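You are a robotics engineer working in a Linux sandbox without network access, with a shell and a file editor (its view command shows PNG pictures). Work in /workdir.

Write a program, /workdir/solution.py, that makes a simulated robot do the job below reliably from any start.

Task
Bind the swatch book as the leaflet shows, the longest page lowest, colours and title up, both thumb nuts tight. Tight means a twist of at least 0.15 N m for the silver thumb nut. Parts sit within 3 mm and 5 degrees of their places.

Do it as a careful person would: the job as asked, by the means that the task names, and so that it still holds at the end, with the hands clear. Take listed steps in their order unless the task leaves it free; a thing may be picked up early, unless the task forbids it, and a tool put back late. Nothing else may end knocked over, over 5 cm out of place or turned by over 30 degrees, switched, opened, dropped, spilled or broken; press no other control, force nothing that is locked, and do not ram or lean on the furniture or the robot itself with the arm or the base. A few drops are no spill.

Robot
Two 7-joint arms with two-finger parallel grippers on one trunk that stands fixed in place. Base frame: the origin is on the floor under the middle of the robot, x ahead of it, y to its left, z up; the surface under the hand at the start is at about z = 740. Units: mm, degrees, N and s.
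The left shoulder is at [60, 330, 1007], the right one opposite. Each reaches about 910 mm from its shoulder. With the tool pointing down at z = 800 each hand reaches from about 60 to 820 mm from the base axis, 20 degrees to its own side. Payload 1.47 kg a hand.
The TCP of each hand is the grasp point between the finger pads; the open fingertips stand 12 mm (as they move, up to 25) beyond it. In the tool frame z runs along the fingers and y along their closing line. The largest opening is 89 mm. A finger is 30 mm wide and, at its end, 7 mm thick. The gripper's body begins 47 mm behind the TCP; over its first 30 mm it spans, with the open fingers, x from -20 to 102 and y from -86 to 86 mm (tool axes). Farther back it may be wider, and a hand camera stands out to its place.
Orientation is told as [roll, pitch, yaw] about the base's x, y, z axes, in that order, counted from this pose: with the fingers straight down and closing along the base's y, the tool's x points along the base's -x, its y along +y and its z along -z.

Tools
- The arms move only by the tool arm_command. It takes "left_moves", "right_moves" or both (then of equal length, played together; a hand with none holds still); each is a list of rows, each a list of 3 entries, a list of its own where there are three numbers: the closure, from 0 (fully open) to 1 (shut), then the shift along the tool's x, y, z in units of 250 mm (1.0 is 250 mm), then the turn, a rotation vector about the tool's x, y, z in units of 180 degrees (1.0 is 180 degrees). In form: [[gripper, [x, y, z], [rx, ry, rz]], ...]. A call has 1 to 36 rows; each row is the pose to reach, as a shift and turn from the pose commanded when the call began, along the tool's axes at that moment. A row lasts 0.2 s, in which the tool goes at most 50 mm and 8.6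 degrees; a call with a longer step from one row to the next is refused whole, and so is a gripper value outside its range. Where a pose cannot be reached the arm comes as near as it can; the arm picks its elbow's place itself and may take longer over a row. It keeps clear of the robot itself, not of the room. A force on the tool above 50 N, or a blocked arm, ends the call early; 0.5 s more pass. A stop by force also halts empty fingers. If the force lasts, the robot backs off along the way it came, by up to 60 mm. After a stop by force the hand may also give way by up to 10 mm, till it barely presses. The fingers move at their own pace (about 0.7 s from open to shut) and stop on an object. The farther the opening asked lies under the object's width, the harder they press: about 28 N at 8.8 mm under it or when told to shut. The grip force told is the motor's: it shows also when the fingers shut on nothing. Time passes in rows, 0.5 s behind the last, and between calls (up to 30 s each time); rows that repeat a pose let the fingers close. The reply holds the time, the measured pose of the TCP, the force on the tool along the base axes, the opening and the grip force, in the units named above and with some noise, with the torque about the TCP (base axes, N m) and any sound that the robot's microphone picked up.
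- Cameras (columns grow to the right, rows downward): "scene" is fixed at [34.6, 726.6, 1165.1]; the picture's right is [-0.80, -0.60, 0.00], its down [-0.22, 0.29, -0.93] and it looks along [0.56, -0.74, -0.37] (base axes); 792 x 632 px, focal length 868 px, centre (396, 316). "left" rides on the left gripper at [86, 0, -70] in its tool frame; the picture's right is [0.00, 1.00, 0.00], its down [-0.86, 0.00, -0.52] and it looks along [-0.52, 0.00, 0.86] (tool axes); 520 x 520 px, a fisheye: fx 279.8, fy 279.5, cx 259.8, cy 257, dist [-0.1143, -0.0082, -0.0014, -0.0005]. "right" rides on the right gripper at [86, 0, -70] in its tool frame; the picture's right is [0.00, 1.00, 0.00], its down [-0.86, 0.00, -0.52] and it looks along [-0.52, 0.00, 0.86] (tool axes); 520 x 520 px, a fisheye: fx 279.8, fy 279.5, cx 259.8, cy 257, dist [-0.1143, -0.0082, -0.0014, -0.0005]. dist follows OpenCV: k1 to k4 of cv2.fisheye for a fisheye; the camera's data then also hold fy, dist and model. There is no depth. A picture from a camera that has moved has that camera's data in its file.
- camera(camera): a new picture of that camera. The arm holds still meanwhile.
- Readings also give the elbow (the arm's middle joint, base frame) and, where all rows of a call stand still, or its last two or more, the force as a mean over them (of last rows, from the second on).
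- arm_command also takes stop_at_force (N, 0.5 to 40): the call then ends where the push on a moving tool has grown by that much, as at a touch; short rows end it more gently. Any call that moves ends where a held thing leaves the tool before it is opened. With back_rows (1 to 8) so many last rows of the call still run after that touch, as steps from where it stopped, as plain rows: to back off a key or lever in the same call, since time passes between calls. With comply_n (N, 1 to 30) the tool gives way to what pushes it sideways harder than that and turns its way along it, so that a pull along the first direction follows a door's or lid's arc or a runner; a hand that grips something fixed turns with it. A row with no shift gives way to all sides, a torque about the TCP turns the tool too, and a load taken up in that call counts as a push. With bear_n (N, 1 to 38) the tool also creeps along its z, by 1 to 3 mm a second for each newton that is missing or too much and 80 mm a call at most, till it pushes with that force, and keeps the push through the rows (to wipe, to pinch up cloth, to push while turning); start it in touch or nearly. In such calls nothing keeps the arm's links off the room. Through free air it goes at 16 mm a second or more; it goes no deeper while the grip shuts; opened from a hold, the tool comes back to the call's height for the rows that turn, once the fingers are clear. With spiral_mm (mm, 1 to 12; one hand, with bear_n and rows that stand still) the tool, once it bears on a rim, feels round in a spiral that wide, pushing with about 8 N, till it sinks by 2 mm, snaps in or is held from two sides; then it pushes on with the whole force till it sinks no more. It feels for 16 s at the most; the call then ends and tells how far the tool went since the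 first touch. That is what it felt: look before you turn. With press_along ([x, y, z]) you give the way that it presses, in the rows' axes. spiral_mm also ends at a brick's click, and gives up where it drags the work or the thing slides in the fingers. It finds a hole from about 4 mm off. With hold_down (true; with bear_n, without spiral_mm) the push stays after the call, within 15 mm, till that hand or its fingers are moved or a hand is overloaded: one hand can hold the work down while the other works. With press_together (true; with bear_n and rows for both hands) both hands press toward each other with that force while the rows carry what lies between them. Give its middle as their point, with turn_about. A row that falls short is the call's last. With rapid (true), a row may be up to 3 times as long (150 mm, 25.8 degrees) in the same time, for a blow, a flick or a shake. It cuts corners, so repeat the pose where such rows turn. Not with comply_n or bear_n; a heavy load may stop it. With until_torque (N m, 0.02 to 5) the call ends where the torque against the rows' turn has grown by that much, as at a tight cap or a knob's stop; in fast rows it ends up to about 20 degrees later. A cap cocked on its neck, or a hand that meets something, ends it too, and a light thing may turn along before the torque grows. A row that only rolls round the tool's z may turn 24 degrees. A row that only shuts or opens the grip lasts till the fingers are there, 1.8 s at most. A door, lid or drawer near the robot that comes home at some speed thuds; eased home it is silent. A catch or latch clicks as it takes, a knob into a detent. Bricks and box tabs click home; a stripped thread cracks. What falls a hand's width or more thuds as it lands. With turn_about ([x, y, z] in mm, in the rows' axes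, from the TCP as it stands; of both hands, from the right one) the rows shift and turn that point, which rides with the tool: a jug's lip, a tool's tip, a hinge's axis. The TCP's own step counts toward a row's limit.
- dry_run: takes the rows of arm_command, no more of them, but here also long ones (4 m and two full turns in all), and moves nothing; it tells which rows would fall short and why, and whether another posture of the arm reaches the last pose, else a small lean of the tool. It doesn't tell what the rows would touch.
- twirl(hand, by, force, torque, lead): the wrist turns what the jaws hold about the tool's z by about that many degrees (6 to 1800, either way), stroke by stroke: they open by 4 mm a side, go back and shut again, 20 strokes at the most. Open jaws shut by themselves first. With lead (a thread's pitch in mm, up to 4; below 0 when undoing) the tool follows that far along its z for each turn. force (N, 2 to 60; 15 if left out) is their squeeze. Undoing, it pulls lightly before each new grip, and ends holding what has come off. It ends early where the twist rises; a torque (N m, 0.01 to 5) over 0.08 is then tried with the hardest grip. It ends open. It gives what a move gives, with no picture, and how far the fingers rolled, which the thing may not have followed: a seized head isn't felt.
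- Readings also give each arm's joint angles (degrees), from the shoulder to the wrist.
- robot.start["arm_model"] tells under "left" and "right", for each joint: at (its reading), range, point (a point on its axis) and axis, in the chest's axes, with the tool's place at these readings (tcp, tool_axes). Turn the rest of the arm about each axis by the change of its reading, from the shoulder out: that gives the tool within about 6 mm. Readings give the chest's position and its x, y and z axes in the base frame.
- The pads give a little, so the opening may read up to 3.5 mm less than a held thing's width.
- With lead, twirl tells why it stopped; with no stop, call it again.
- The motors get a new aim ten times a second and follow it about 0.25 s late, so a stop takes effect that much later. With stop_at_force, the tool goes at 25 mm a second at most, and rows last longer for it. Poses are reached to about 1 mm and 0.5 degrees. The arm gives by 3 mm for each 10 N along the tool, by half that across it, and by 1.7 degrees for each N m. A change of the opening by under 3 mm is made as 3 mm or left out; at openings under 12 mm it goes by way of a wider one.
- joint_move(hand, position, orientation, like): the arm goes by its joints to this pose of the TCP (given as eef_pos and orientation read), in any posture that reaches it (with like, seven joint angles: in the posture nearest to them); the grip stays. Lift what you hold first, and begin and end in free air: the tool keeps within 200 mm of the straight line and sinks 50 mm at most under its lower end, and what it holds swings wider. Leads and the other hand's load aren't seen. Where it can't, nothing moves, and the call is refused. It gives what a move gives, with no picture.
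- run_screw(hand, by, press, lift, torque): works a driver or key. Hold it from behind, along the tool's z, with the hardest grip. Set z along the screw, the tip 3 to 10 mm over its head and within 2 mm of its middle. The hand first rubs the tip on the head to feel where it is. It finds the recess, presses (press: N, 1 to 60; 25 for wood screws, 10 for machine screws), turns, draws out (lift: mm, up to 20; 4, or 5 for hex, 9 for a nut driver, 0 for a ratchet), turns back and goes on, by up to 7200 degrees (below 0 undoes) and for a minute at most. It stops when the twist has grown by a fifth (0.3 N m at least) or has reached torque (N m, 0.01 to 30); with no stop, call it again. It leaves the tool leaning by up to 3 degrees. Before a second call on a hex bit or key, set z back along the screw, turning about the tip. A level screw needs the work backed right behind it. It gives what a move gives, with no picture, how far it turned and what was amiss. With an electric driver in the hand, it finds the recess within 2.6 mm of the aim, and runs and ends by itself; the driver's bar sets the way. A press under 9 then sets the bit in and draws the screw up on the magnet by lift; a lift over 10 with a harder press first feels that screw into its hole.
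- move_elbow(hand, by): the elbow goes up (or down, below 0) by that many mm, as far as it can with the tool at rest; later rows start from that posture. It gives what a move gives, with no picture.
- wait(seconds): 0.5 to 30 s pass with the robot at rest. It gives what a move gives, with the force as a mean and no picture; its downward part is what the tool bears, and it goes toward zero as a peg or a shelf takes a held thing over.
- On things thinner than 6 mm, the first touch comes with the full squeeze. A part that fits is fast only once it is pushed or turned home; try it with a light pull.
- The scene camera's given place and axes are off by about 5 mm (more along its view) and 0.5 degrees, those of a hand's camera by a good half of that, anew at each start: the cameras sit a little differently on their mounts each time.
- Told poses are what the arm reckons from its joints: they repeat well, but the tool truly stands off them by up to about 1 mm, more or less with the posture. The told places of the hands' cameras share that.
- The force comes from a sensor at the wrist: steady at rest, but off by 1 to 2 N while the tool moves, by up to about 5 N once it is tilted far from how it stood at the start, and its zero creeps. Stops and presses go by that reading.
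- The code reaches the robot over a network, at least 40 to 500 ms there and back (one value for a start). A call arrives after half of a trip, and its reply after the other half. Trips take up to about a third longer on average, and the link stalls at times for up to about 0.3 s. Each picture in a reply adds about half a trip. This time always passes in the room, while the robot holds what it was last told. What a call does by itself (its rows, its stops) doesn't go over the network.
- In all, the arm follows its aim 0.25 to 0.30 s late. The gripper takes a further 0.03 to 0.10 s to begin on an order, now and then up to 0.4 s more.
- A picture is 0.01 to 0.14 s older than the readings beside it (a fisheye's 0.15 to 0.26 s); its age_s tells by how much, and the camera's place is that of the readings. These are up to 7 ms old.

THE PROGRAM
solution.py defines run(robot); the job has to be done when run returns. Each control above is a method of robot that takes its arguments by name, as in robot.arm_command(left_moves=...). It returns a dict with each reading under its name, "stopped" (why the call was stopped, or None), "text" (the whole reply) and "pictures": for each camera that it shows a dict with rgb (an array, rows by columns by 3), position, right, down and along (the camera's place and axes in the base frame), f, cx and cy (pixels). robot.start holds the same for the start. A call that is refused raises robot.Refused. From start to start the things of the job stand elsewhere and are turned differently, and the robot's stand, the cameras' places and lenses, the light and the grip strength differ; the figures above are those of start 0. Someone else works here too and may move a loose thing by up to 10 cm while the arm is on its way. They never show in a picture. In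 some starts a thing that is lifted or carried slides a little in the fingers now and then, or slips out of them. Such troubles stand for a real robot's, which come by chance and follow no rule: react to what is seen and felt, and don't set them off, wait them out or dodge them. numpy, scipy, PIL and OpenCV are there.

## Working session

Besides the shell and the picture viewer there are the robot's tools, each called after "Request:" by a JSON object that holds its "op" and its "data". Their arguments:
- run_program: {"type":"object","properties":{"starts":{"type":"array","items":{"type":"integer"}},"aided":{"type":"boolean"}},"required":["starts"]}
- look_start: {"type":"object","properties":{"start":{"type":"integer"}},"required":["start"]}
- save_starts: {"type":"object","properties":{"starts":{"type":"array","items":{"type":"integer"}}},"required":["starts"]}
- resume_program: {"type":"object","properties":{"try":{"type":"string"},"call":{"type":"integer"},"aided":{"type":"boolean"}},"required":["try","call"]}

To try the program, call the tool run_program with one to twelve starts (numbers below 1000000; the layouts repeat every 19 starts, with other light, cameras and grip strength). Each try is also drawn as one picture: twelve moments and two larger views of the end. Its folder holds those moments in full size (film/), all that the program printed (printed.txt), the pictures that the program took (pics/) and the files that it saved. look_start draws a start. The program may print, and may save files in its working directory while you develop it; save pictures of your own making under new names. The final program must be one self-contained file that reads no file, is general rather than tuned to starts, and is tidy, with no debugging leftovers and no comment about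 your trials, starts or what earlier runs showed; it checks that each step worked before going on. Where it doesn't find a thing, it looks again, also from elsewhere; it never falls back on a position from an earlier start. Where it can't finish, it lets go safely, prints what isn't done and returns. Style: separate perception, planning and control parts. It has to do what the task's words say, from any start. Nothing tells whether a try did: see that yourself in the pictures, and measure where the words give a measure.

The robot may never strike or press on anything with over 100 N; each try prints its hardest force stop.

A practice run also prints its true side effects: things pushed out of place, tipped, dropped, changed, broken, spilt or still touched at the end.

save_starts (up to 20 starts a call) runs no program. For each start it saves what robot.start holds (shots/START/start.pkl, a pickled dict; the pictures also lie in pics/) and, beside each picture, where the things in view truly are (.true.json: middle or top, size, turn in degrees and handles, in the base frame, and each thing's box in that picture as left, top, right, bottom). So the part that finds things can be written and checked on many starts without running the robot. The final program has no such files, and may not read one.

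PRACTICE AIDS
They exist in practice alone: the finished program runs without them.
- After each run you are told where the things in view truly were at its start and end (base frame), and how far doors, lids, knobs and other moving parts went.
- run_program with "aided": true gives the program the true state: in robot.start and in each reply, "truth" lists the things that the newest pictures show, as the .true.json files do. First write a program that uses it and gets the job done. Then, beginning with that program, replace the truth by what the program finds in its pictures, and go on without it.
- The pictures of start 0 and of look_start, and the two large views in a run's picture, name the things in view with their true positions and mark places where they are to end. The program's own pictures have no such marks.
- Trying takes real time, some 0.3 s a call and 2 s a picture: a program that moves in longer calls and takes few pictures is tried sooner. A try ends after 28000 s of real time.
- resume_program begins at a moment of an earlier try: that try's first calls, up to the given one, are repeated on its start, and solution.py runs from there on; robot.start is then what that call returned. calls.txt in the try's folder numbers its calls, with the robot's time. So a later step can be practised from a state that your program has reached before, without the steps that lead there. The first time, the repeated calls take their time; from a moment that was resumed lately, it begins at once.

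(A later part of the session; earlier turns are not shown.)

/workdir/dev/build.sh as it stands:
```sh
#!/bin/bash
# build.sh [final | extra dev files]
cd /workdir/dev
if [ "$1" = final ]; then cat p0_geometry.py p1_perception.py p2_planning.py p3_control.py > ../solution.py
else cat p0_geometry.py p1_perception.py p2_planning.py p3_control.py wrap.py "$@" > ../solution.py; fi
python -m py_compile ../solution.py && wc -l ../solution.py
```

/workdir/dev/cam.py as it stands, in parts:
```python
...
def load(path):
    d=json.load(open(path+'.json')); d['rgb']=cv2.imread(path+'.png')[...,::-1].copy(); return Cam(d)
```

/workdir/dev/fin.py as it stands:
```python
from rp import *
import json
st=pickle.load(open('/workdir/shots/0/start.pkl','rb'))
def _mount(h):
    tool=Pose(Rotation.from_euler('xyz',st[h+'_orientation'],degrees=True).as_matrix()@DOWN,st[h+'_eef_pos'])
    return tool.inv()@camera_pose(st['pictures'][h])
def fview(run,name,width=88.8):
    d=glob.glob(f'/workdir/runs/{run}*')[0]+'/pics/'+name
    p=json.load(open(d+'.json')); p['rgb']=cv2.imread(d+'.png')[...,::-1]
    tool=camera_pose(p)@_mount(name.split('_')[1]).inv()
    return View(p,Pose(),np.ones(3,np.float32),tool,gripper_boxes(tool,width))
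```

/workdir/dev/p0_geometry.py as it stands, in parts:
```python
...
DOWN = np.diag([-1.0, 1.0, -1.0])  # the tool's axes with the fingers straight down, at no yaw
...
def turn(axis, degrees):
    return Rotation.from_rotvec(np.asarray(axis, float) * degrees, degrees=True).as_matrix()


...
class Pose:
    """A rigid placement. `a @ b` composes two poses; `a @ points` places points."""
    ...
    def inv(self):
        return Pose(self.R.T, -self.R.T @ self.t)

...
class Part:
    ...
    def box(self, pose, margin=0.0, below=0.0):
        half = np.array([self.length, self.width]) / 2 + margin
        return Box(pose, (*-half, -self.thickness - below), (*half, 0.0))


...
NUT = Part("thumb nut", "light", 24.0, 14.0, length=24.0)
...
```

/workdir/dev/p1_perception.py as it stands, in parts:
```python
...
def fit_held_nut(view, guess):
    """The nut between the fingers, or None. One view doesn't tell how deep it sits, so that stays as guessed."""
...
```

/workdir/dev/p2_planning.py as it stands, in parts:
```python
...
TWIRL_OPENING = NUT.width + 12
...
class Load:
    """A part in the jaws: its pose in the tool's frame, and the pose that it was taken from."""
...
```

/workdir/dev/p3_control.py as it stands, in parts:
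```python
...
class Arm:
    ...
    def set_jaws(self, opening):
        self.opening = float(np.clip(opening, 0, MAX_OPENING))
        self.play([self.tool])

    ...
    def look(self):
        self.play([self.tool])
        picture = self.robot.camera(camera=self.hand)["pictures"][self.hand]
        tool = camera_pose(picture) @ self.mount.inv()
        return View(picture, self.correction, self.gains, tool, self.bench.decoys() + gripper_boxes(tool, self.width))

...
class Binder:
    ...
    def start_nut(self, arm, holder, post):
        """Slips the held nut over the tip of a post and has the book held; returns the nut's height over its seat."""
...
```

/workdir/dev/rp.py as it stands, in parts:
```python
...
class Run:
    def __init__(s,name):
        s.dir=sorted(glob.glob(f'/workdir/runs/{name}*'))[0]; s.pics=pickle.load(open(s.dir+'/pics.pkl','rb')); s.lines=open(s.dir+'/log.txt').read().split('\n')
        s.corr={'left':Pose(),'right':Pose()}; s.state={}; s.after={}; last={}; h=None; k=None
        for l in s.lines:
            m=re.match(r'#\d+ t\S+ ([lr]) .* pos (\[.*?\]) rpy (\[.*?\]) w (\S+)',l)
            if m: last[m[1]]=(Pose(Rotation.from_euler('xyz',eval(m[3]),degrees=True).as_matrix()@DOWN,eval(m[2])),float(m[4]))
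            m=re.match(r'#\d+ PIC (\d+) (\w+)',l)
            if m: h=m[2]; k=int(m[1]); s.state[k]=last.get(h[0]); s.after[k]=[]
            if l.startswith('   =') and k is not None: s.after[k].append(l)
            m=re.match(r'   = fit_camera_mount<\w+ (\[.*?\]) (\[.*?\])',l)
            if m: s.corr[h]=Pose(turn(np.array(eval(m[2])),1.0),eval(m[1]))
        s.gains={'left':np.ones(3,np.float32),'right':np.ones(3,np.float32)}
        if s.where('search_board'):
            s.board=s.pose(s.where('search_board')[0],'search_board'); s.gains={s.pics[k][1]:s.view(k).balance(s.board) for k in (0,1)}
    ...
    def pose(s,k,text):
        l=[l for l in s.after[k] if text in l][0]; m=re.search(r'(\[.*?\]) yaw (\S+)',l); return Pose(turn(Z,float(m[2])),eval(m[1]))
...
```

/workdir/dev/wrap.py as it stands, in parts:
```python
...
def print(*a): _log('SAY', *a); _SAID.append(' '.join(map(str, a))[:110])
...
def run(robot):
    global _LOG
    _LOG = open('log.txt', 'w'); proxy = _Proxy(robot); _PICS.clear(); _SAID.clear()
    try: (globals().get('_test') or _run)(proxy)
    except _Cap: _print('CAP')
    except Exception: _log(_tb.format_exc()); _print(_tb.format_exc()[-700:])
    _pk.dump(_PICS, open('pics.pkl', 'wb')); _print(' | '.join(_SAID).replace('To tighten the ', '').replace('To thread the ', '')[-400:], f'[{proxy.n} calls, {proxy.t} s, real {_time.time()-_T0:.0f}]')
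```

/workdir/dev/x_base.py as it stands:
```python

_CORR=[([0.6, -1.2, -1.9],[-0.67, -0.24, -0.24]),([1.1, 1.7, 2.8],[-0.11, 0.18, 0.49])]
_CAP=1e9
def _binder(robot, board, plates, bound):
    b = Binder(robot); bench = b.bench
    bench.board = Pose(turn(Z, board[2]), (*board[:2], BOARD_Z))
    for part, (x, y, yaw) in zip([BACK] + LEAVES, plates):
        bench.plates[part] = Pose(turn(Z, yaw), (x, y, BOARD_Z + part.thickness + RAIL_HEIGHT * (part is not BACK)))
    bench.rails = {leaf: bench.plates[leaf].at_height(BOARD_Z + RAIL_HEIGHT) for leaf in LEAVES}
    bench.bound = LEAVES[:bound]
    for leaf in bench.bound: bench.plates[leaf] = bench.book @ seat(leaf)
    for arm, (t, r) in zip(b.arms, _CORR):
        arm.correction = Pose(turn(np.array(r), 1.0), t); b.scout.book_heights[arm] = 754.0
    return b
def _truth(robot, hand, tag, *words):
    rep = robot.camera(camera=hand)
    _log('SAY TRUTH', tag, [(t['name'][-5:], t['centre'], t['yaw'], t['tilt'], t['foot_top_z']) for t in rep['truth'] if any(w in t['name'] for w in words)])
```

```bash
cd /workdir/dev && cat x_fault.py; grep -h "fit_camera_mount\|search_board" ../runs/043_start615/log.txt; grep -h "fit_plate<sight_book" ../runs/043_start615/log.txt | cut -c1-110 | tail -2
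cat > x_slide.py <<'E'

def _test(robot):
    global _CORR
    _CORR = @CORR@
    b = _binder(robot, (448, -21, -94), [(454, -22, -94), (534, 173, -92), (348, -214, -97), (438, -221, -93), (444, 180, -96), (518, -227, -95)], 5)
    arm, holder = b.arms
    b.scout.book_heights[arm] = @H@
    arm.load = Load(NUT, Pose(DOWN, (0.1, 0.1, 15.0)), Pose(t=(350, 240, 762))); arm.opening = 14
    gauge, calls = b.gauge_nut, []
    def first(a, post):
        calls.append(1); print('gauge', len(calls))
        if len(calls) > 1: return gauge(a, post)
        view = a.look(); view.blockers.append(NUT.box(view.tool @ a.load.held, 4.0)); return view
    b.gauge_nut = first
    height = b.start_nut(arm, holder, 0)
    _truth(robot, 'left', 'started', 'nut')
    arm.set_jaws(TWIRL_OPENING)
    _truth(robot, 'left', 'opened', 'nut')
E
python3 - <<'E'
import re
L=open('/workdir/runs/043_start615/log.txt').read()
c=[(eval(a),eval(b)) for a,b in re.findall(r'fit_camera_mount<\w+ (\[.*?\]) (\[.*?\])',L)]
h=eval(re.findall(r'fit_plate<sight_book .*?(\[.*?\])',L)[-2])[2]
s=open('x_slide.py').read().replace('@CORR@',str(c)).replace('@H@',str(h)); open('x_slide.py','w').write(s)
E
./build.sh x_base.py x_slide.py
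```

```text
_CAP = 2400
def _test(robot):
    b = Binder(robot); bench = b.bench
    rng = np.random.default_rng(int(np.asarray(robot.start['pictures']['left']['rgb']).sum()) % 100000)
    todo = dict(move=rng.integers(0, 7), drops={0: 2, 1: 2})
    def secret_move(stage):
        if todo['move'] != stage or not b.book_ready: return
        todo['move'] = None
        spots = [s for s in free_spots(bench, BACK, bench.book) if 25 < np.linalg.norm(s.t - bench.book.t) < 100 and book_in_reach(b.reaches, s, 70)]
        if not spots: return
        s = spots[rng.integers(len(spots))]; old, home = dict(bench.plates), b.home
        _log('SAY MOVE', stage, _r(s.t - bench.book.t, 0), book_in_reach(b.reaches, s, 5))
        b.move_book(Pose(turn(Z, rng.uniform(-7, 7)) @ bench.book.R, s.t)); b.home = home; bench.plates.update(old)
    todo['move'] = max(todo['move'], 1)
    thread, fasten, gauge = b.thread, b.fasten, b.gauge_nut
    def t2(leaf): secret_move(LEAVES.index(leaf)); return thread(leaf)
    def f2(post): secret_move(5 + post); return fasten(post)
    def g2(arm, post):
        if todo['drops'][post]:
            todo['drops'][post] -= 1
            end = plan_nut_carry(arm.reach, arm.load.held, bench.book @ post_top(post) + 12 * Z); share = rng.uniform(0.15, 1)
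            arm.travel(arm.reach.leaned(arm.tool.moved(share * (end.t - arm.tool.t)))[0])
            _log('SAY DROP', _r(bench.book.inv() @ (arm.tool @ arm.load.held).t, 0))
            arm.set_jaws(34); arm.set_jaws(14); arm.check_load()
        return gauge(arm, post)
    examine = b.scout.examine_nut
    def examined(arm, near):
        pose = examine(arm, near)
        T = [t for t in (_PICS[-1][4] or []) if 'thumb nut' in t['name']]
        _log('EXAM', _r(near[:2], 0), pose and (_r(NUT.middle(pose), 0), round(pose.tilt)), 'true', [(_r(t['centre'], 0), t['tilt']) for t in T if np.linalg.norm((np.array(t['centre']) - near)[:2]) < 70])
        return pose
    b.scout.examine_nut = examined
    b.thread, b.fasten, b.gauge_nut = t2, f2, g2
    b.bind(); _SAID[:] = _SAID[-1:]
   = search_board<survey [456.0, -18.0, 748.0] yaw -94.5 tilt 0.0 0.6s
   = fit_camera_mount<calibrate [0.0, 1.0, 0.2] [-0.31, 0.02, -0.19] [444.4, 179.8, 762.4] yaw -96.5 tilt 0.3 1.00 0.2s
   = fit_camera_mount<calibrate [0.7, -0.2, -1.8] [-0.37, 0.1, 0.23] [438.2, -220.6, 762.5] yaw -93.8 tilt 0.1 1.00 0.2s
   = fit_plate<sight_book book back [455.1, -22.3, 754.3] yaw -94.7 tilt 0.0 out 0.84 marks 0.84 n 163 doubt [
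   = fit_plate<sight_book book back [456.7, -21.5, 754.2] yaw -94.0 tilt 0.0 out 0.88 marks 0.88 n 157 doubt [
2018 ../solution.py
```

Request:
{"op": "resume_program", "data": {"try": "040_start615", "call": 284, "aided": true}}

```text
start 615: the program ran to its end; ended at 453 s after 20 calls; force stops 0; side effects: book orange is still touched; picture: runs/044_start615/film.png
truly, at the start (base frame, mm): blue swatch page middle [534.0, 173.0, 760.0], turned -92.0 degrees; teal swatch page middle [348.0, -214.0, 760.0], turned -97.0 degrees; orange swatch page middle [438.0, -221.0, 760.0], turned -93.0 degrees; pink swatch page middle [444.0, 180.0, 760.0], turned -96.0 degrees; black book cover middle [518.0, -227.0, 761.0], turned -95.0 degrees; silver thumb nut middle [310.0, 245.0, 750.0], turned 119.0 degrees; silver thumb nut middle [308.0, -29.0, 755.0], turned -154.0 degrees; swatch book back middle [455.0, -21.0, 763.0], turned -94.0 degrees; grey project board middle [448.0, -21.0, 749.0], turned -94.0 degrees; swatch book leaflet middle [732.0, -78.0, 873.0], turned -96.0 degrees
truly, at the end (base frame, mm): blue swatch page middle [460.0, -22.0, 755.0], turned -94.0 degrees; teal swatch page middle [463.0, -22.0, 758.0], turned -94.0 degrees; orange swatch page middle [467.0, -22.0, 761.0], turned -94.0 degrees; pink swatch page middle [471.0, -22.0, 764.0], turned -94.0 degrees; black book cover middle [475.0, -22.0, 768.0], turned -94.0 degrees; silver thumb nut middle [479.0, 27.0, 783.0], turned -67.0 degrees; silver thumb nut middle [308.0, -29.0, 755.0], turned -154.0 degrees; swatch book back middle [455.0, -21.0, 763.0], turned -94.0 degrees; grey project board middle [448.0, -21.0, 749.0], turned -94.0 degrees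; swatch book leaflet middle [732.0, -78.0, 873.0], turned -96.0 degrees
gauge 1 [18 calls, 453.1 s, real 76]
```

```bash
cd /workdir/runs/044_start615 && cut -c1-190 log.txt | sed 's/ J \[.*//; s/rpy //' | grep -v "^#.* r "
```

```text
SAY gauge 1
#1 t432.8/14 l 1 look<first<start_nut pos [477.6, 26.4, 820.9] [0.4, 0.0, -81.0] w 23.2 F [0.5, 0.1, 0.0]
#2 PIC 0 left look<first<start_nut
#3 t433.9/17 l 1 move<travel<start_nut pos [478.3, 26.5, 819.6] [-0.4, -0.2, -81.0] w 23.2 F [0.5, -0.2, -0.2]
#4 t434.8/18 l 1 look<sight_load<start_nut pos [478.5, 26.6, 819.8] [-0.3, -0.2, -81.0] w 23.2 F [0.5, -0.3, 0.3]
#5 PIC 1 left look<sight_load<start_nut
   = fit_held_nut<sight_load [478.4, 26.8, 804.7] yaw -81.0 tilt 0.3 out 0.73 marks 1.00 n 59 doubt [0.09, 0.09, 0.05, 0.1, 0.1, 0.1] held [0.1, -0.1, 15.0] 0.0s
   = fit_plate<sight_book book back [454.3, -21.6, 754.3] yaw -94.3 tilt 0.0 out 0.82 marks 0.82 n 162 doubt [0.2, 0.21, 0.3, 0.1, 0.1, 0.09] moved [0.3, 0.4, -0.0] 0.0s
#6 t436.1/21 l 1 move<probe_post<start_nut pos [477.8, 27.3, 811.5] [-0.1, 0.3, -80.5] w 23.2 F [0.7, -0.2, 0.1]
#7 t437.0/22 l 1 settle<probe_post<start_nut pos [478.6, 26.6, 811.6] [-0.1, 0.3, -81.0] w 23.2 F [0.7, 0.4, -0.2]
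#8 t439.3/27 l 10 feel<probe_post<start_nut pos [479.1, 26.6, 805.3] [-0.1, 0.2, -81.0] w 23.2 F [0.4, 0.2, 0.1]
#9 t440.3/30 l 1 look<sight_load<probe_post<start_nut pos [479.1, 26.6, 805.3] [-0.1, 0.2, -81.0] w 23.2 F [0.3, 0.3, 0.1]
#10 PIC 2 left look<sight_load<probe_post<start_nut
   = fit_held_nut<sight_load [478.9, 26.7, 790.3] yaw -81.0 tilt 0.2 out 0.74 marks 1.00 n 59 doubt [0.09, 0.09, 0.05, 0.1, 0.1, 0.1] held [0.1, -0.1, 15.0] 0.0s
#16 PIC 3 left _truth
SAY TRUTH started [('b nut', [479.0, 27.0, 783.0], -67.0, 0, [776.0, 790.0]), ('b nut', [308.0, -29.0, 755.0], -154.0, 0, [748.0, 762.0])]
#17 t453.1/75 l 1 set_jaws pos [479.0, 26.9, 805.4] [-0.1, 0.2, -80.9] w 35.6 F [0.6, -0.1, 0.2]
#18 PIC 4 left _truth
SAY TRUTH opened [('b nut', [479.0, 27.0, 783.0], -67.0, 0, [776.0, 790.0]), ('b nut', [308.0, -29.0, 755.0], -154.0, 0, [748.0, 762.0])]
```

```bash
cd /workdir/dev && cat > b.py <<'E'
from fin import *
corr=Pose(turn(np.array([-0.31,0.02,-0.19]),1.0),[0,1.0,0.2])
for run in ('040_start615','042_start615','044_start615','041_start615'):
    d=glob.glob(f'/workdir/runs/{run}/pics/*_left.png'); ns=sorted((f.split('/')[-1][:-4] for f in d),key=lambda n:int(n.split('_')[0]))
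    if run.startswith('040'): ns=['321_left','325_left','334_left']
    for n in ns[:5]:
        v=fview(run,n,23.2); v.pose=v.told@corr
        f=fit_held_nut(v,v.tool@Pose(t=(0,0,15.0)))
        print(run,n,v.tool.t,f and v.tool.inv()@f.pose.t)
E
python3 b.py
```

```text
040_start615 321_left [476.08  -5.36 799.33] [-0.15 -0.47 15.  ]
040_start615 325_left [478.08  26.5  820.62] [-2.26 -0.47 14.99]
040_start615 334_left [479.28  28.91 805.94] [-2.19 -0.4  14.99]
042_start615 322_left [475.93  -5.39 799.45] [-0.15 -0.48 15.  ]
044_start615 327_left [477.94  26.58 820.73] [-0.24 -0.52 15.  ]
044_start615 330_left [477.95  26.58 820.73] [-0.24 -0.53 15.  ]
044_start615 333_left [478.9   26.95 819.5 ] [-0.23 -0.48 15.  ]
044_start615 338_left [479.4   26.72 805.14] [-0.19 -0.49 14.99]
044_start615 345_left [479.47  27.02 805.15] [-0.2  -0.48 15.  ]
041_start615 335_left [479.25  29.12 805.92] [-2.19 -0.38 14.99]
```

Request:
{"op": "resume_program", "data": {"try": "040_start615", "call": 285, "aided": true}}

```text
start 615: the program ran to its end; ended at 453 s after 20 calls; force stops 0; side effects: book orange is still touched; picture: runs/045_start615/film.png
truly, at the start (base frame, mm): blue swatch page middle [534.0, 173.0, 760.0], turned -92.0 degrees; teal swatch page middle [348.0, -214.0, 760.0], turned -97.0 degrees; orange swatch page middle [438.0, -221.0, 760.0], turned -93.0 degrees; pink swatch page middle [444.0, 180.0, 760.0], turned -96.0 degrees; black book cover middle [518.0, -227.0, 761.0], turned -95.0 degrees; silver thumb nut middle [310.0, 245.0, 750.0], turned 119.0 degrees; silver thumb nut middle [308.0, -29.0, 755.0], turned -154.0 degrees; swatch book back middle [455.0, -21.0, 763.0], turned -94.0 degrees; grey project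 board middle [448.0, -21.0, 749.0], turned -94.0 degrees; swatch book leaflet middle [732.0, -78.0, 873.0], turned -96.0 degrees
truly, at the end (base frame, mm): blue swatch page middle [459.0, -22.0, 755.0], turned -94.0 degrees; teal swatch page middle [463.0, -22.0, 758.0], turned -94.0 degrees; orange swatch page middle [466.0, -22.0, 761.0], turned -94.0 degrees; pink swatch page middle [471.0, -23.0, 764.0], turned -94.0 degrees; black book cover middle [475.0, -23.0, 768.0], turned -94.0 degrees; silver thumb nut middle [479.0, 27.0, 783.0], turned -67.0 degrees; silver thumb nut middle [308.0, -29.0, 755.0], turned -154.0 degrees; swatch book back middle [455.0, -22.0, 763.0], turned -94.0 degrees; grey project board middle [448.0, -21.0, 749.0], turned -94.0 degrees; swatch book leaflet middle [732.0, -78.0, 873.0], turned -96.0 degrees
gauge 1 [18 calls, 453.0 s, real 72]
```

```bash
cd /workdir/runs/045_start615 && grep "fit_held\|SAY" log.txt | sed 's/.*tilt/tilt/; s/ n .*held/ held/' | cut -c1-150
```

```text
SAY gauge 1
tilt 0.3 out 0.73 marks 1.00 held [0.2, 0.1, 15.0] 0.0s
tilt 0.2 out 0.73 marks 1.00 held [0.2, 0.1, 15.0] 0.0s
SAY TRUTH started [('b nut', [479.0, 27.0, 783.0], -67.0, 0, [776.0, 790.0]), ('b nut', [308.0, -29.0, 755.0], -154.0, 0, [748.0, 762.0])]
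SAY TRUTH opened [('b nut', [479.0, 27.0, 783.0], -67.0, 0, [776.0, 790.0]), ('b nut', [308.0, -29.0, 755.0], -154.0, 0, [748.0, 762.0])]
```

Request:
{"op": "resume_program", "data": {"try": "040_start615", "call": 287, "aided": true}}

```text
start 615: the program ran to its end; ended at 460 s after 25 calls; force stops 0; side effects: book orange is still touched; picture: runs/046_start615/film.png
truly, at the start (base frame, mm): blue swatch page middle [534.0, 173.0, 760.0], turned -92.0 degrees; teal swatch page middle [348.0, -214.0, 760.0], turned -97.0 degrees; orange swatch page middle [438.0, -221.0, 760.0], turned -93.0 degrees; pink swatch page middle [444.0, 180.0, 760.0], turned -96.0 degrees; black book cover middle [518.0, -227.0, 761.0], turned -95.0 degrees; silver thumb nut middle [310.0, 245.0, 750.0], turned 119.0 degrees; silver thumb nut middle [308.0, -29.0, 755.0], turned -154.0 degrees; swatch book back middle [455.0, -21.0, 763.0], turned -94.0 degrees; grey project board middle [448.0, -21.0, 749.0], turned -94.0 degrees; swatch book leaflet middle [732.0, -78.0, 873.0], turned -96.0 degrees
truly, at the end (base frame, mm): blue swatch page middle [460.0, -22.0, 755.0], turned -94.0 degrees; teal swatch page middle [464.0, -22.0, 758.0], turned -95.0 degrees; orange swatch page middle [468.0, -22.0, 761.0], turned -95.0 degrees; pink swatch page middle [471.0, -23.0, 764.0], turned -95.0 degrees; black book cover middle [475.0, -23.0, 768.0], turned -95.0 degrees; silver thumb nut middle [480.0, 27.0, 783.0], turned -67.0 degrees; silver thumb nut middle [308.0, -29.0, 755.0], turned -154.0 degrees; swatch book back middle [455.0, -21.0, 763.0], turned -94.0 degrees; grey project board middle [448.0, -21.0, 749.0], turned -94.0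 degrees; swatch book leaflet middle [732.0, -78.0, 873.0], turned -96.0 degrees
gauge 1 [23 calls, 459.5 s, real 69]
```

```bash
cd /workdir/runs/046_start615 && grep "fit_held\|SAY" log.txt | sed 's/.*tilt/tilt/; s/ n .*held/ held/' | cut -c1-150; head -3 log.txt | cut -c1-150
```

```text
SAY gauge 1
tilt 0.2 out 0.80 marks 1.00 held [0.2, -0.1, 15.0] 0.0s
tilt 0.3 out 0.75 marks 1.00 held [0.3, -0.0, 15.0] 0.0s
SAY TRUTH started [('b nut', [479.0, 27.0, 783.0], -67.0, 0, [776.0, 790.0]), ('b nut', [308.0, -29.0, 755.0], -154.0, 0, [748.0, 762.0])]
SAY TRUTH opened [('b nut', [480.0, 27.0, 783.0], -67.0, 0, [776.0, 790.0]), ('b nut', [308.0, -29.0, 755.0], -154.0, 0, [748.0, 762.0])]
SAY gauge 1
#1 t434.9/6 l 1 look<first<start_nut pos [478.2, 29.6, 811.4] rpy [-0.3, -0.2, -81.0] w 23.2 F [0.4, -0.4, 0.0] J [27, 21, 8, 117, -4, 42, 137]   
#2 PIC 0 left look<first<start_nut
```

Request:
{"op": "resume_program", "data": {"try": "040_start615", "call": 293, "aided": true}}

```text
start 615: the program ran to its end; ended at 473 s after 28 calls; force stops 0; side effects: book orange is still touched; picture: runs/047_start615/film.png
truly, at the start (base frame, mm): blue swatch page middle [534.0, 173.0, 760.0], turned -92.0 degrees; teal swatch page middle [348.0, -214.0, 760.0], turned -97.0 degrees; orange swatch page middle [438.0, -221.0, 760.0], turned -93.0 degrees; pink swatch page middle [444.0, 180.0, 760.0], turned -96.0 degrees; black book cover middle [518.0, -227.0, 761.0], turned -95.0 degrees; silver thumb nut middle [310.0, 245.0, 750.0], turned 119.0 degrees; silver thumb nut middle [308.0, -29.0, 755.0], turned -154.0 degrees; swatch book back middle [455.0, -21.0, 763.0], turned -94.0 degrees; grey project board middle [448.0, -21.0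, 749.0], turned -94.0 degrees; swatch book leaflet middle [732.0, -78.0, 873.0], turned -96.0 degrees
truly, at the end (base frame, mm): blue swatch page middle [460.0, -21.0, 755.0], turned -94.0 degrees; teal swatch page middle [464.0, -21.0, 758.0], turned -94.0 degrees; orange swatch page middle [468.0, -21.0, 761.0], turned -94.0 degrees; pink swatch page middle [472.0, -22.0, 764.0], turned -94.0 degrees; black book cover middle [476.0, -23.0, 768.0], turned -94.0 degrees; silver thumb nut middle [479.0, 28.0, 783.0], turned -66.0 degrees; silver thumb nut middle [308.0, -29.0, 755.0], turned -154.0 degrees; swatch book back middle [455.0, -21.0, 763.0], turned -94.0 degrees; grey project board middle [448.0, -21.0, 749.0], turned -94.0 degrees; swatch book leaflet middle [732.0, -78.0, 873.0], turned -96.0 degrees
gauge 1 | gauge 2 [26 calls, 472.6 s, real 75]
```

```bash
cd /workdir/runs/047_start615 && grep "fit_held\|SAY" log.txt | sed 's/.*tilt/tilt/; s/ n .*held/ held/' | cut -c1-150
```

```text
SAY gauge 1
tilt 0.2 out 0.76 marks 1.00 held [-2.0, -0.0, 15.0] 0.0s
SAY gauge 2
tilt 0.4 out 0.77 marks 1.00 held [-0.2, -0.0, 13.2] 0.0s
tilt 0.4 out 0.76 marks 1.00 held [-0.3, -0.1, 13.2] 0.0s
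tilt 0.2 out 0.79 marks 1.00 held [-0.3, -0.1, 13.2] 0.0s
SAY TRUTH started [('b nut', [479.0, 27.0, 783.0], -66.0, 0, [776.0, 790.0]), ('b nut', [308.0, -29.0, 755.0], -154.0, 0, [748.0, 762.0])]
SAY TRUTH opened [('b nut', [479.0, 28.0, 783.0], -66.0, 0, [776.0, 790.0]), ('b nut', [308.0, -29.0, 755.0], -154.0, 0, [748.0, 762.0])]
```

```bash
cd /workdir/dev && cp p?_*.py bak6/ && ./build.sh x_fault.py
```

```text
2018 ../solution.py
```

Request:
{"op": "run_program", "data": {"starts": [646,650,651,654,657,659,653,662], "aided": true}}

```text
start 646: the program ran to its end; ended at 2148 s after 1125 calls; force stops 0; side effects: book nut0 on the floor; picture: runs/048_start646/film.png
truly, at the start (base frame, mm): blue swatch page middle [612.0, 275.0, 760.0], turned -80.0 degrees; teal swatch page middle [512.0, -142.0, 760.0], turned -85.0 degrees; orange swatch page middle [601.0, -130.0, 760.0], turned -81.0 degrees; pink swatch page middle [523.0, 263.0, 760.0], turned -84.0 degrees; black book cover middle [680.0, -119.0, 761.0], turned -83.0 degrees; silver thumb nut middle [671.0, 306.0, 755.0], turned -129.0 degrees; silver thumb nut middle [395.0, 175.0, 748.0], turned 153.0 degrees; swatch book back middle [576.0, 68.0, 763.0], turned -82.0 degrees; grey project board middle [569.0, 67.0, 749.0], turned -82.0 degrees
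truly, at the end (base frame, mm): blue swatch page middle [581.0, 70.0, 755.0], turned -82.0 degrees; teal swatch page middle [584.0, 70.0, 758.0], turned -82.0 degrees; orange swatch page middle [588.0, 71.0, 761.0], turned -82.0 degrees; pink swatch page middle [592.0, 71.0, 764.0], turned -81.0 degrees; black book cover middle [596.0, 72.0, 768.0], turned -81.0 degrees; silver thumb nut middle [590.0, 121.0, 777.0], turned -55.0 degrees; black hand wheel middle [541.0, 837.0, 782.0], turned -93.0 degrees; beech feed block middle [425.0, 836.0, 765.0], turned -79.0 degrees
Not done: tighten the right thumb nut [1125 calls, 2147.4 s, real 2880]

start 650: the program ran to its end; ended at 1784 s after 689 calls; force stops 0; side effects: none; picture: runs/048_start650/film.png
truly, at the start (base frame, mm): blue swatch page middle [631.0, 275.0, 760.0], turned -77.0 degrees; teal swatch page middle [552.0, -147.0, 760.0], turned -82.0 degrees; orange swatch page middle [640.0, -130.0, 760.0], turned -78.0 degrees; pink swatch page middle [542.0, 258.0, 760.0], turned -81.0 degrees; black book cover middle [719.0, -116.0, 761.0], turned -80.0 degrees; silver thumb nut middle [536.0, -12.0, 755.0], turned 40.0 degrees; silver thumb nut middle [726.0, 160.0, 755.0], turned -43.0 degrees; swatch book back middle [605.0, 67.0, 763.0], turned -79.0 degrees; grey project board middle [598.0, 66.0, 749.0], turned -79.0 degrees
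truly, at the end (base frame, mm): blue swatch page middle [608.0, 68.0, 755.0], turned -79.0 degrees; teal swatch page middle [612.0, 69.0, 758.0], turned -79.0 degrees; orange swatch page middle [616.0, 69.0, 761.0], turned -79.0 degrees; pink swatch page middle [620.0, 70.0, 764.0], turned -79.0 degrees; black book cover middle [624.0, 71.0, 768.0], turned -79.0 degrees; silver thumb nut middle [615.0, 120.0, 777.0], turned -64.0 degrees; silver thumb nut middle [634.0, 22.0, 777.0], turned -72.0 degrees; black hand wheel middle [532.0, 832.0, 782.0], turned -90.0 degrees; beech feed block middle [416.0, 826.0, 765.0], turned -76.0 degrees
The swatch book is bound. [689 calls, 1783.3 s, real 3238]

start 651: the program ran to its end; ended at 1620 s after 716 calls; force stops 0; side effects: none; picture: runs/048_start651/film.png
truly, at the start (base frame, mm): blue swatch page middle [579.0, 269.0, 760.0], turned -81.0 degrees; teal swatch page middle [477.0, -148.0, 760.0], turned -86.0 degrees; orange swatch page middle [566.0, -136.0, 760.0], turned -82.0 degrees; pink swatch page middle [490.0, 257.0, 760.0], turned -85.0 degrees; black book cover middle [645.0, -126.0, 761.0], turned -84.0 degrees; silver thumb nut middle [411.0, 135.0, 755.0], turned 150.0 degrees; silver thumb nut middle [366.0, 211.0, 755.0], turned 165.0 degrees; swatch book back middle [542.0, 62.0, 763.0], turned -83.0 degrees; grey project board middle [535.0, 61.0, 749.0], turned -83.0 degrees; swatch book leaflet middle [815.0, 12.0, 873.0], turned -80.0 degrees
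truly, at the end (base frame, mm): blue swatch page middle [546.0, 62.0, 755.0], turned -82.0 degrees; teal swatch page middle [550.0, 63.0, 758.0], turned -82.0 degrees; orange swatch page middle [554.0, 63.0, 761.0], turned -82.0 degrees; pink swatch page middle [558.0, 64.0, 764.0], turned -82.0 degrees; black book cover middle [562.0, 64.0, 768.0], turned -82.0 degrees; silver thumb nut middle [555.0, 113.0, 777.0], turned 33.0 degrees; silver thumb nut middle [569.0, 14.0, 777.0], turned 112.0 degrees
The swatch book is bound. [716 calls, 1619.4 s, real 3019]

start 654: the program ran to its end; ended at 1791 s after 898 calls; force stops 0; side effects: none; picture: runs/048_start654/film.png
truly, at the start (base frame, mm): blue swatch page middle [608.0, 319.0, 760.0], turned -74.0 degrees; teal swatch page middle [555.0, -107.0, 760.0], turned -79.0 degrees; orange swatch page middle [643.0, -85.0, 760.0], turned -75.0 degrees; pink swatch page middle [521.0, 297.0, 760.0], turned -78.0 degrees; black book cover middle [720.0, -65.0, 761.0], turned -77.0 degrees; silver thumb nut middle [690.0, 275.0, 755.0], turned 10.0 degrees; silver thumb nut middle [712.0, 144.0, 755.0], turned 91.0 degrees; swatch book back middle [595.0, 109.0, 763.0], turned -76.0 degrees; grey project board middle [589.0, 108.0, 749.0], turned -76.0 degrees; swatch book leaflet middle [874.0, 180.0, 873.0], turned -75.0 degrees
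truly, at the end (base frame, mm): blue swatch page middle [600.0, 111.0, 755.0], turned -76.0 degrees; teal swatch page middle [603.0, 112.0, 758.0], turned -76.0 degrees; orange swatch page middle [608.0, 114.0, 761.0], turned -76.0 degrees; pink swatch page middle [611.0, 114.0, 764.0], turned -76.0 degrees; black book cover middle [615.0, 115.0, 768.0], turned -75.0 degrees; silver thumb nut middle [603.0, 163.0, 777.0], turned -70.0 degrees; silver thumb nut middle [534.0, 91.0, 755.0], turned 3.0 degrees
Not done: tighten the right thumb nut [898 calls, 1791.3 s, real 2551]

start 657: the program ran to its end; ended at 2152 s after 962 calls; force stops 0; side effects: none; picture: runs/048_start657/film.png
truly, at the start (base frame, mm): blue swatch page middle [716.0, 106.0, 760.0], turned -98.0 degrees; teal swatch page middle [496.0, -262.0, 760.0], turned -103.0 degrees; orange swatch page middle [584.0, -277.0, 760.0], turned -99.0 degrees; pink swatch page middle [628.0, 121.0, 760.0], turned -102.0 degrees; black book cover middle [663.0, -291.0, 761.0], turned -101.0 degrees; silver thumb nut middle [509.0, 9.0, 755.0], turned -111.0 degrees; silver thumb nut middle [756.0, -12.0, 755.0], turned 108.0 degrees; swatch book back middle [620.0, -81.0, 763.0], turned -100.0 degrees; grey project board middle [613.0, -79.0, 749.0], turned -100.0 degrees
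truly, at the end (base frame, mm): blue swatch page middle [615.0, -82.0, 755.0], turned -99.0 degrees; teal swatch page middle [618.0, -82.0, 758.0], turned -100.0 degrees; orange swatch page middle [622.0, -83.0, 761.0], turned -99.0 degrees; pink swatch page middle [626.0, -84.0, 764.0], turned -99.0 degrees; black book cover middle [630.0, -84.0, 768.0], turned -99.0 degrees; silver thumb nut middle [638.0, -35.0, 777.0], turned 56.0 degrees; silver thumb nut middle [622.0, -134.0, 777.0], turned -40.0 degrees; beech feed block middle [707.0, 697.0, 765.0], turned -97.0 degrees; black hand wheel middle [817.0, 663.0, 782.0], turned -110.0 degrees; black bearing clamp middle [701.0, 779.0, 748.0], turned -96.0 degrees; silver bearing block middle [709.0, 829.0, 759.0], turned -99.0 degrees
The swatch book is bound. [962 calls, 2151.9 s, real 3651]

start 659: the program ran to its end; ended at 1260 s after 578 calls; force stops 0; side effects: none; picture: runs/048_start659/film.png
truly, at the start (base frame, mm): blue swatch page middle [546.0, 191.0, 760.0], turned -88.0 degrees; teal swatch page middle [393.0, -210.0, 760.0], turned -93.0 degrees; orange swatch page middle [483.0, -210.0, 760.0], turned -89.0 degrees; pink swatch page middle [456.0, 190.0, 760.0], turned -92.0 degrees; black book cover middle [563.0, -209.0, 761.0], turned -91.0 degrees; silver thumb nut middle [612.0, 5.0, 755.0], turned 158.0 degrees; silver thumb nut middle [373.0, -64.0, 755.0], turned 16.0 degrees; swatch book back middle [483.0, -10.0, 763.0], turned -90.0 degrees; grey project board middle [477.0, -10.0, 749.0], turned -90.0 degrees; swatch book leaflet middle [772.0, 59.0, 873.0], turned -90.0 degrees
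truly, at the end (base frame, mm): blue swatch page middle [487.0, -9.0, 755.0], turned -89.0 degrees; teal swatch page middle [492.0, -9.0, 758.0], turned -89.0 degrees; orange swatch page middle [495.0, -9.0, 761.0], turned -89.0 degrees; pink swatch page middle [499.0, -9.0, 764.0], turned -90.0 degrees; black book cover middle [504.0, -8.0, 768.0], turned -89.0 degrees; silver thumb nut middle [504.0, -59.0, 777.0], turned -12.0 degrees; silver thumb nut middle [503.0, 41.0, 777.0], turned -151.0 degrees; black hand wheel middle [548.0, 757.0, 782.0], turned -100.0 degrees; beech feed block middle [433.0, 771.0, 765.0], turned -87.0 degrees; parts rest middle [548.0, 847.0, 751.0], turned -90.0 degrees; black bearing clamp middle [413.0, 851.0, 748.0], turned -86.0 degrees; white bed plate middle [570.0, 872.0, 765.0], turned 0.0 degrees
The swatch book is bound. [578 calls, 1260.0 s, real 2692]

start 653: the program ran to its end; ended at 1703 s after 729 calls; force stops 0; side effects: none; picture: runs/048_start653/film.png
truly, at the start (base frame, mm): blue swatch page middle [534.0, 173.0, 760.0], turned -92.0 degrees; teal swatch page middle [348.0, -214.0, 760.0], turned -97.0 degrees; orange swatch page middle [438.0, -221.0, 760.0], turned -93.0 degrees; pink swatch page middle [444.0, 180.0, 760.0], turned -96.0 degrees; black book cover middle [518.0, -227.0, 761.0], turned -95.0 degrees; silver thumb nut middle [310.0, 245.0, 750.0], turned 119.0 degrees; silver thumb nut middle [308.0, -29.0, 755.0], turned -154.0 degrees; swatch book back middle [455.0, -21.0, 763.0], turned -94.0 degrees; grey project board middle [448.0, -21.0, 749.0], turned -94.0 degrees; swatch book leaflet middle [732.0, -78.0, 873.0], turned -96.0 degrees
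truly, at the end (base frame, mm): blue swatch page middle [458.0, -22.0, 755.0], turned -94.0 degrees; teal swatch page middle [463.0, -21.0, 758.0], turned -94.0 degrees; orange swatch page middle [466.0, -22.0, 761.0], turned -94.0 degrees; pink swatch page middle [470.0, -23.0, 764.0], turned -94.0 degrees; black book cover middle [474.0, -22.0, 768.0], turned -94.0 degrees; silver thumb nut middle [479.0, 27.0, 777.0], turned -28.0 degrees; silver thumb nut middle [471.0, -72.0, 777.0], turned 4.0 degrees; beech feed block middle [469.0, 761.0, 765.0], turned -91.0 degrees; black bearing clamp middle [455.0, 842.0, 748.0], turned -91.0 degrees; silver bearing block middle [459.0, 892.0, 759.0], turned -94.0 degrees
The swatch book is bound. [729 calls, 1703.1 s, real 3223]

start 662: the program ran to its end; ended at 1603 s after 712 calls; force stops 0; side effects: none; picture: runs/048_start662/film.png
truly, at the start (base frame, mm): blue swatch page middle [637.0, 293.0, 760.0], turned -76.0 degrees; teal swatch page middle [570.0, -131.0, 760.0], turned -81.0 degrees; orange swatch page middle [658.0, -112.0, 760.0], turned -77.0 degrees; pink swatch page middle [549.0, 273.0, 760.0], turned -80.0 degrees; black book cover middle [736.0, -95.0, 761.0], turned -79.0 degrees; silver thumb nut middle [687.0, 172.0, 755.0], turned 173.0 degrees; silver thumb nut middle [565.0, -16.0, 755.0], turned 160.0 degrees; swatch book back middle [617.0, 84.0, 763.0], turned -78.0 degrees; grey project board middle [611.0, 82.0, 749.0], turned -78.0 degrees
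truly, at the end (base frame, mm): blue swatch page middle [621.0, 84.0, 755.0], turned -78.0 degrees; teal swatch page middle [625.0, 86.0, 758.0], turned -78.0 degrees; orange swatch page middle [629.0, 86.0, 761.0], turned -78.0 degrees; pink swatch page middle [633.0, 87.0, 764.0], turned -78.0 degrees; black book cover middle [636.0, 88.0, 768.0], turned -78.0 degrees; silver thumb nut middle [647.0, 39.0, 777.0], turned -100.0 degrees; silver thumb nut middle [626.0, 137.0, 777.0], turned -141.0 degrees
The swatch book is bound. [712 calls, 1603.2 s, real 3008]
```

```bash
cd /workdir/runs && for r in 048_start654 048_start646; do echo == $r; grep -n "SAY\|EXAM" $r/log.txt | sed 's/To tighten the //; s/\.0//g' | cut -c1-150 | head -62; done
```

```text
== 048_start654
149:SAY MOVE 2 [-16, -36, -0] True
200:SAY To thread the orange page: the book isn't where it was
363:EXAM [693, 276] ([690, 275, 755], 0) true [([690, 275, 755], 0)]
373:SAY DROP [-131, 117, 52]
376:SAY left thumb nut: the thumb nut slipped out of the fingers
407:EXAM [657, 228] ([657, 228, 755], 0) true [([658, 228, 755], 0)]
418:SAY DROP [-78, 54, 53]
421:SAY left thumb nut: the thumb nut slipped out of the fingers
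450:EXAM [610, 159] ([610, 160, 755], 0) true [([610, 160, 755], 0)]
561:EXAM [715, 144] ([711, 144, 755], 0) true [([712, 144, 755], 0)]
604:EXAM [522, 181] ([523, 181, 755], 0) true [([522, 181, 755], 0)]
613:SAY DROP [-85, -15, 52]
616:SAY right thumb nut: the thumb nut slipped out of the fingers
668:EXAM [542, 149] ([533, 181, 755], 180) true [([585, 126, 777], 0), ([532, 181, 755], 180)]
720:EXAM [528, 188] ([527, 180, 761], 85) true [([527, 180, 760], 90)]
759:EXAM [524, 184] ([520, 178, 755], 0) true [([519, 179, 755], 0)]
769:SAY DROP [-31, -3, 51]
772:SAY right thumb nut: the thumb nut slipped out of the fingers
824:EXAM [569, 100] ([533, 89, 759], 154) true [([585, 126, 777], 0), ([533, 89, 759], 154)]
830:SAY right thumb nut: the fingers met something beside the thumb nut
889:EXAM [516, 86] ([533, 90, 759], 153) true [([533, 89, 759], 154)]
917:EXAM [533, 90] ([533, 89, 760], 152) true [([585, 126, 777], 0), ([533, 89, 759], 154)]
924:SAY right thumb nut: the fingers met something beside the thumb nut
988:EXAM [515, 85] ([532, 90, 759], 154) true [([533, 89, 759], 154)]
1015:EXAM [532, 90] ([533, 89, 759], 152) true [([585, 126, 777], 0), ([533, 89, 759], 154)]
1021:SAY right thumb nut: the fingers met something beside the thumb nut
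1084:EXAM [515, 85] ([532, 89, 759], 154) true [([533, 89, 759], 155)]
1111:EXAM [532, 89] ([533, 89, 760], 153) true [([585, 126, 777], 0), ([533, 89, 759], 155)]
1122:SAY right thumb nut: the fingers met something beside the thumb nut
1186:EXAM [515, 85] ([532, 89, 759], 154) true [([533, 89, 759], 155)]
1213:EXAM [532, 89] ([533, 89, 759], 153) true [([585, 126, 777], 0), ([533, 89, 759], 155)]
1220:SAY right thumb nut: the fingers met something beside the thumb nut
1277:EXAM [515, 85] ([532, 90, 759], 155) true [([532, 89, 759], 155)]
1304:EXAM [532, 90] ([533, 89, 760], 154) true [([585, 126, 777], 0), ([532, 89, 759], 155)]
1309:SAY right thumb nut: the fingers met something beside the thumb nut
1372:EXAM [515, 85] ([532, 89, 759], 154) true [([532, 89, 759], 155)]
1399:EXAM [532, 89] ([533, 89, 760], 154) true [([585, 126, 777], 0), ([532, 89, 759], 155)]
1406:SAY right thumb nut: the fingers met something beside the thumb nut
1439:SAY Not done: tighten the right thumb nut
== 048_start646
303:EXAM [393, 175] ([395, 176, 748], 11) true [([394, 175, 748], 12)]
328:EXAM [395, 176] ([395, 175, 748], 11) true [([394, 175, 748], 12)]
367:EXAM [446, 180] ([446, 181, 755], 0) true [([446, 180, 755], 0)]
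377:SAY left thumb nut: the fingers didn't shut on the thumb nut
418:EXAM [469, 90] ([469, 89, 755], 0) true [([469, 89, 755], 0)]
433:EXAM [469, 89] ([469, 89, 755], 0) true [([469, 89, 755], 0)]
442:SAY DROP [-48, 3, 52]
445:SAY left thumb nut: the thumb nut slipped out of the fingers
496:EXAM [571, 116] None true [([504, 106, 755], 0)]
497:SAY left thumb nut: the nut isn't where it was
535:EXAM [504, 106] ([505, 106, 755], 0) true [([504, 106, 755], 0)]
550:EXAM [505, 106] ([505, 106, 755], 0) true [([504, 106, 755], 0)]
559:SAY DROP [-50, 21, 52]
562:SAY left thumb nut: the thumb nut slipped out of the fingers
636:SAY MOVE 6 [-18, -55, 1] True
720:EXAM [589, 121] None true [([577, 65, 777], 0)]
721:SAY right thumb nut: the nut isn't where it was
750:EXAM [674, 306] ([672, 307, 755], 0) true [([671, 306, 755], 0)]
792:EXAM [551, 155] ([550, 154, 755], 0) true [([551, 154, 755], 0)]
801:SAY DROP [-45, 10, 51]
804:SAY right thumb nut: the thumb nut slipped out of the fingers
855:EXAM [566, 60] None true [([577, 65, 777], 0)]
856:SAY right thumb nut: the nut isn't where it was
918:EXAM [559, 14] None true [([577, 65, 777], 0)]
956:EXAM [562, -41] None true []
1011:EXAM [358, 162] None true []
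1049:EXAM [390, -80] None true []
1050:SAY right thumb nut: no loose thumb nut was found
1114:EXAM [559, 14] None true [([577, 65, 777], 0)]
1154:EXAM [562, -41] None true []
1210:EXAM [358, 163] None true []
1249:EXAM [390, -81] None true []
1250:SAY right thumb nut: no loose thumb nut was found
1318:EXAM [559, 14] None true [([577, 65, 777], 0)]
1358:EXAM [562, -41] None true []
1414:EXAM [358, 162] None true []
1453:EXAM [389, -79] None true []
1454:SAY right thumb nut: no loose thumb nut was found
1516:EXAM [559, 14] None true [([577, 65, 777], 0)]
1556:EXAM [562, -41] None true []
1612:EXAM [358, 162] None true []
1650:EXAM [390, -80] None true []
1651:SAY right thumb nut: no loose thumb nut was found
1713:EXAM [559, 14] None true [([577, 65, 777], 0)]
1752:EXAM [562, -41] None true []
1808:EXAM [358, 163] None true []
1846:EXAM [390, -80] None true []
1847:SAY right thumb nut: no loose thumb nut was found
1909:EXAM [559, 14] None true [([577, 65, 777], 0)]
1948:EXAM [562, -41] None true []
2004:EXAM [358, 163] None true []
2042:EXAM [389, -79] None true []
2043:SAY right thumb nut: no loose thumb nut was found
2112:EXAM [559, 14] None true [([577, 65, 777], 0)]
2150:EXAM [562, -41] None true []
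2205:EXAM [358, 163] None true []
2244:EXAM [389, -79] None true []
2245:SAY right thumb nut: no loose thumb nut was found
2275:SAY Not done: tighten the right thumb nut
```

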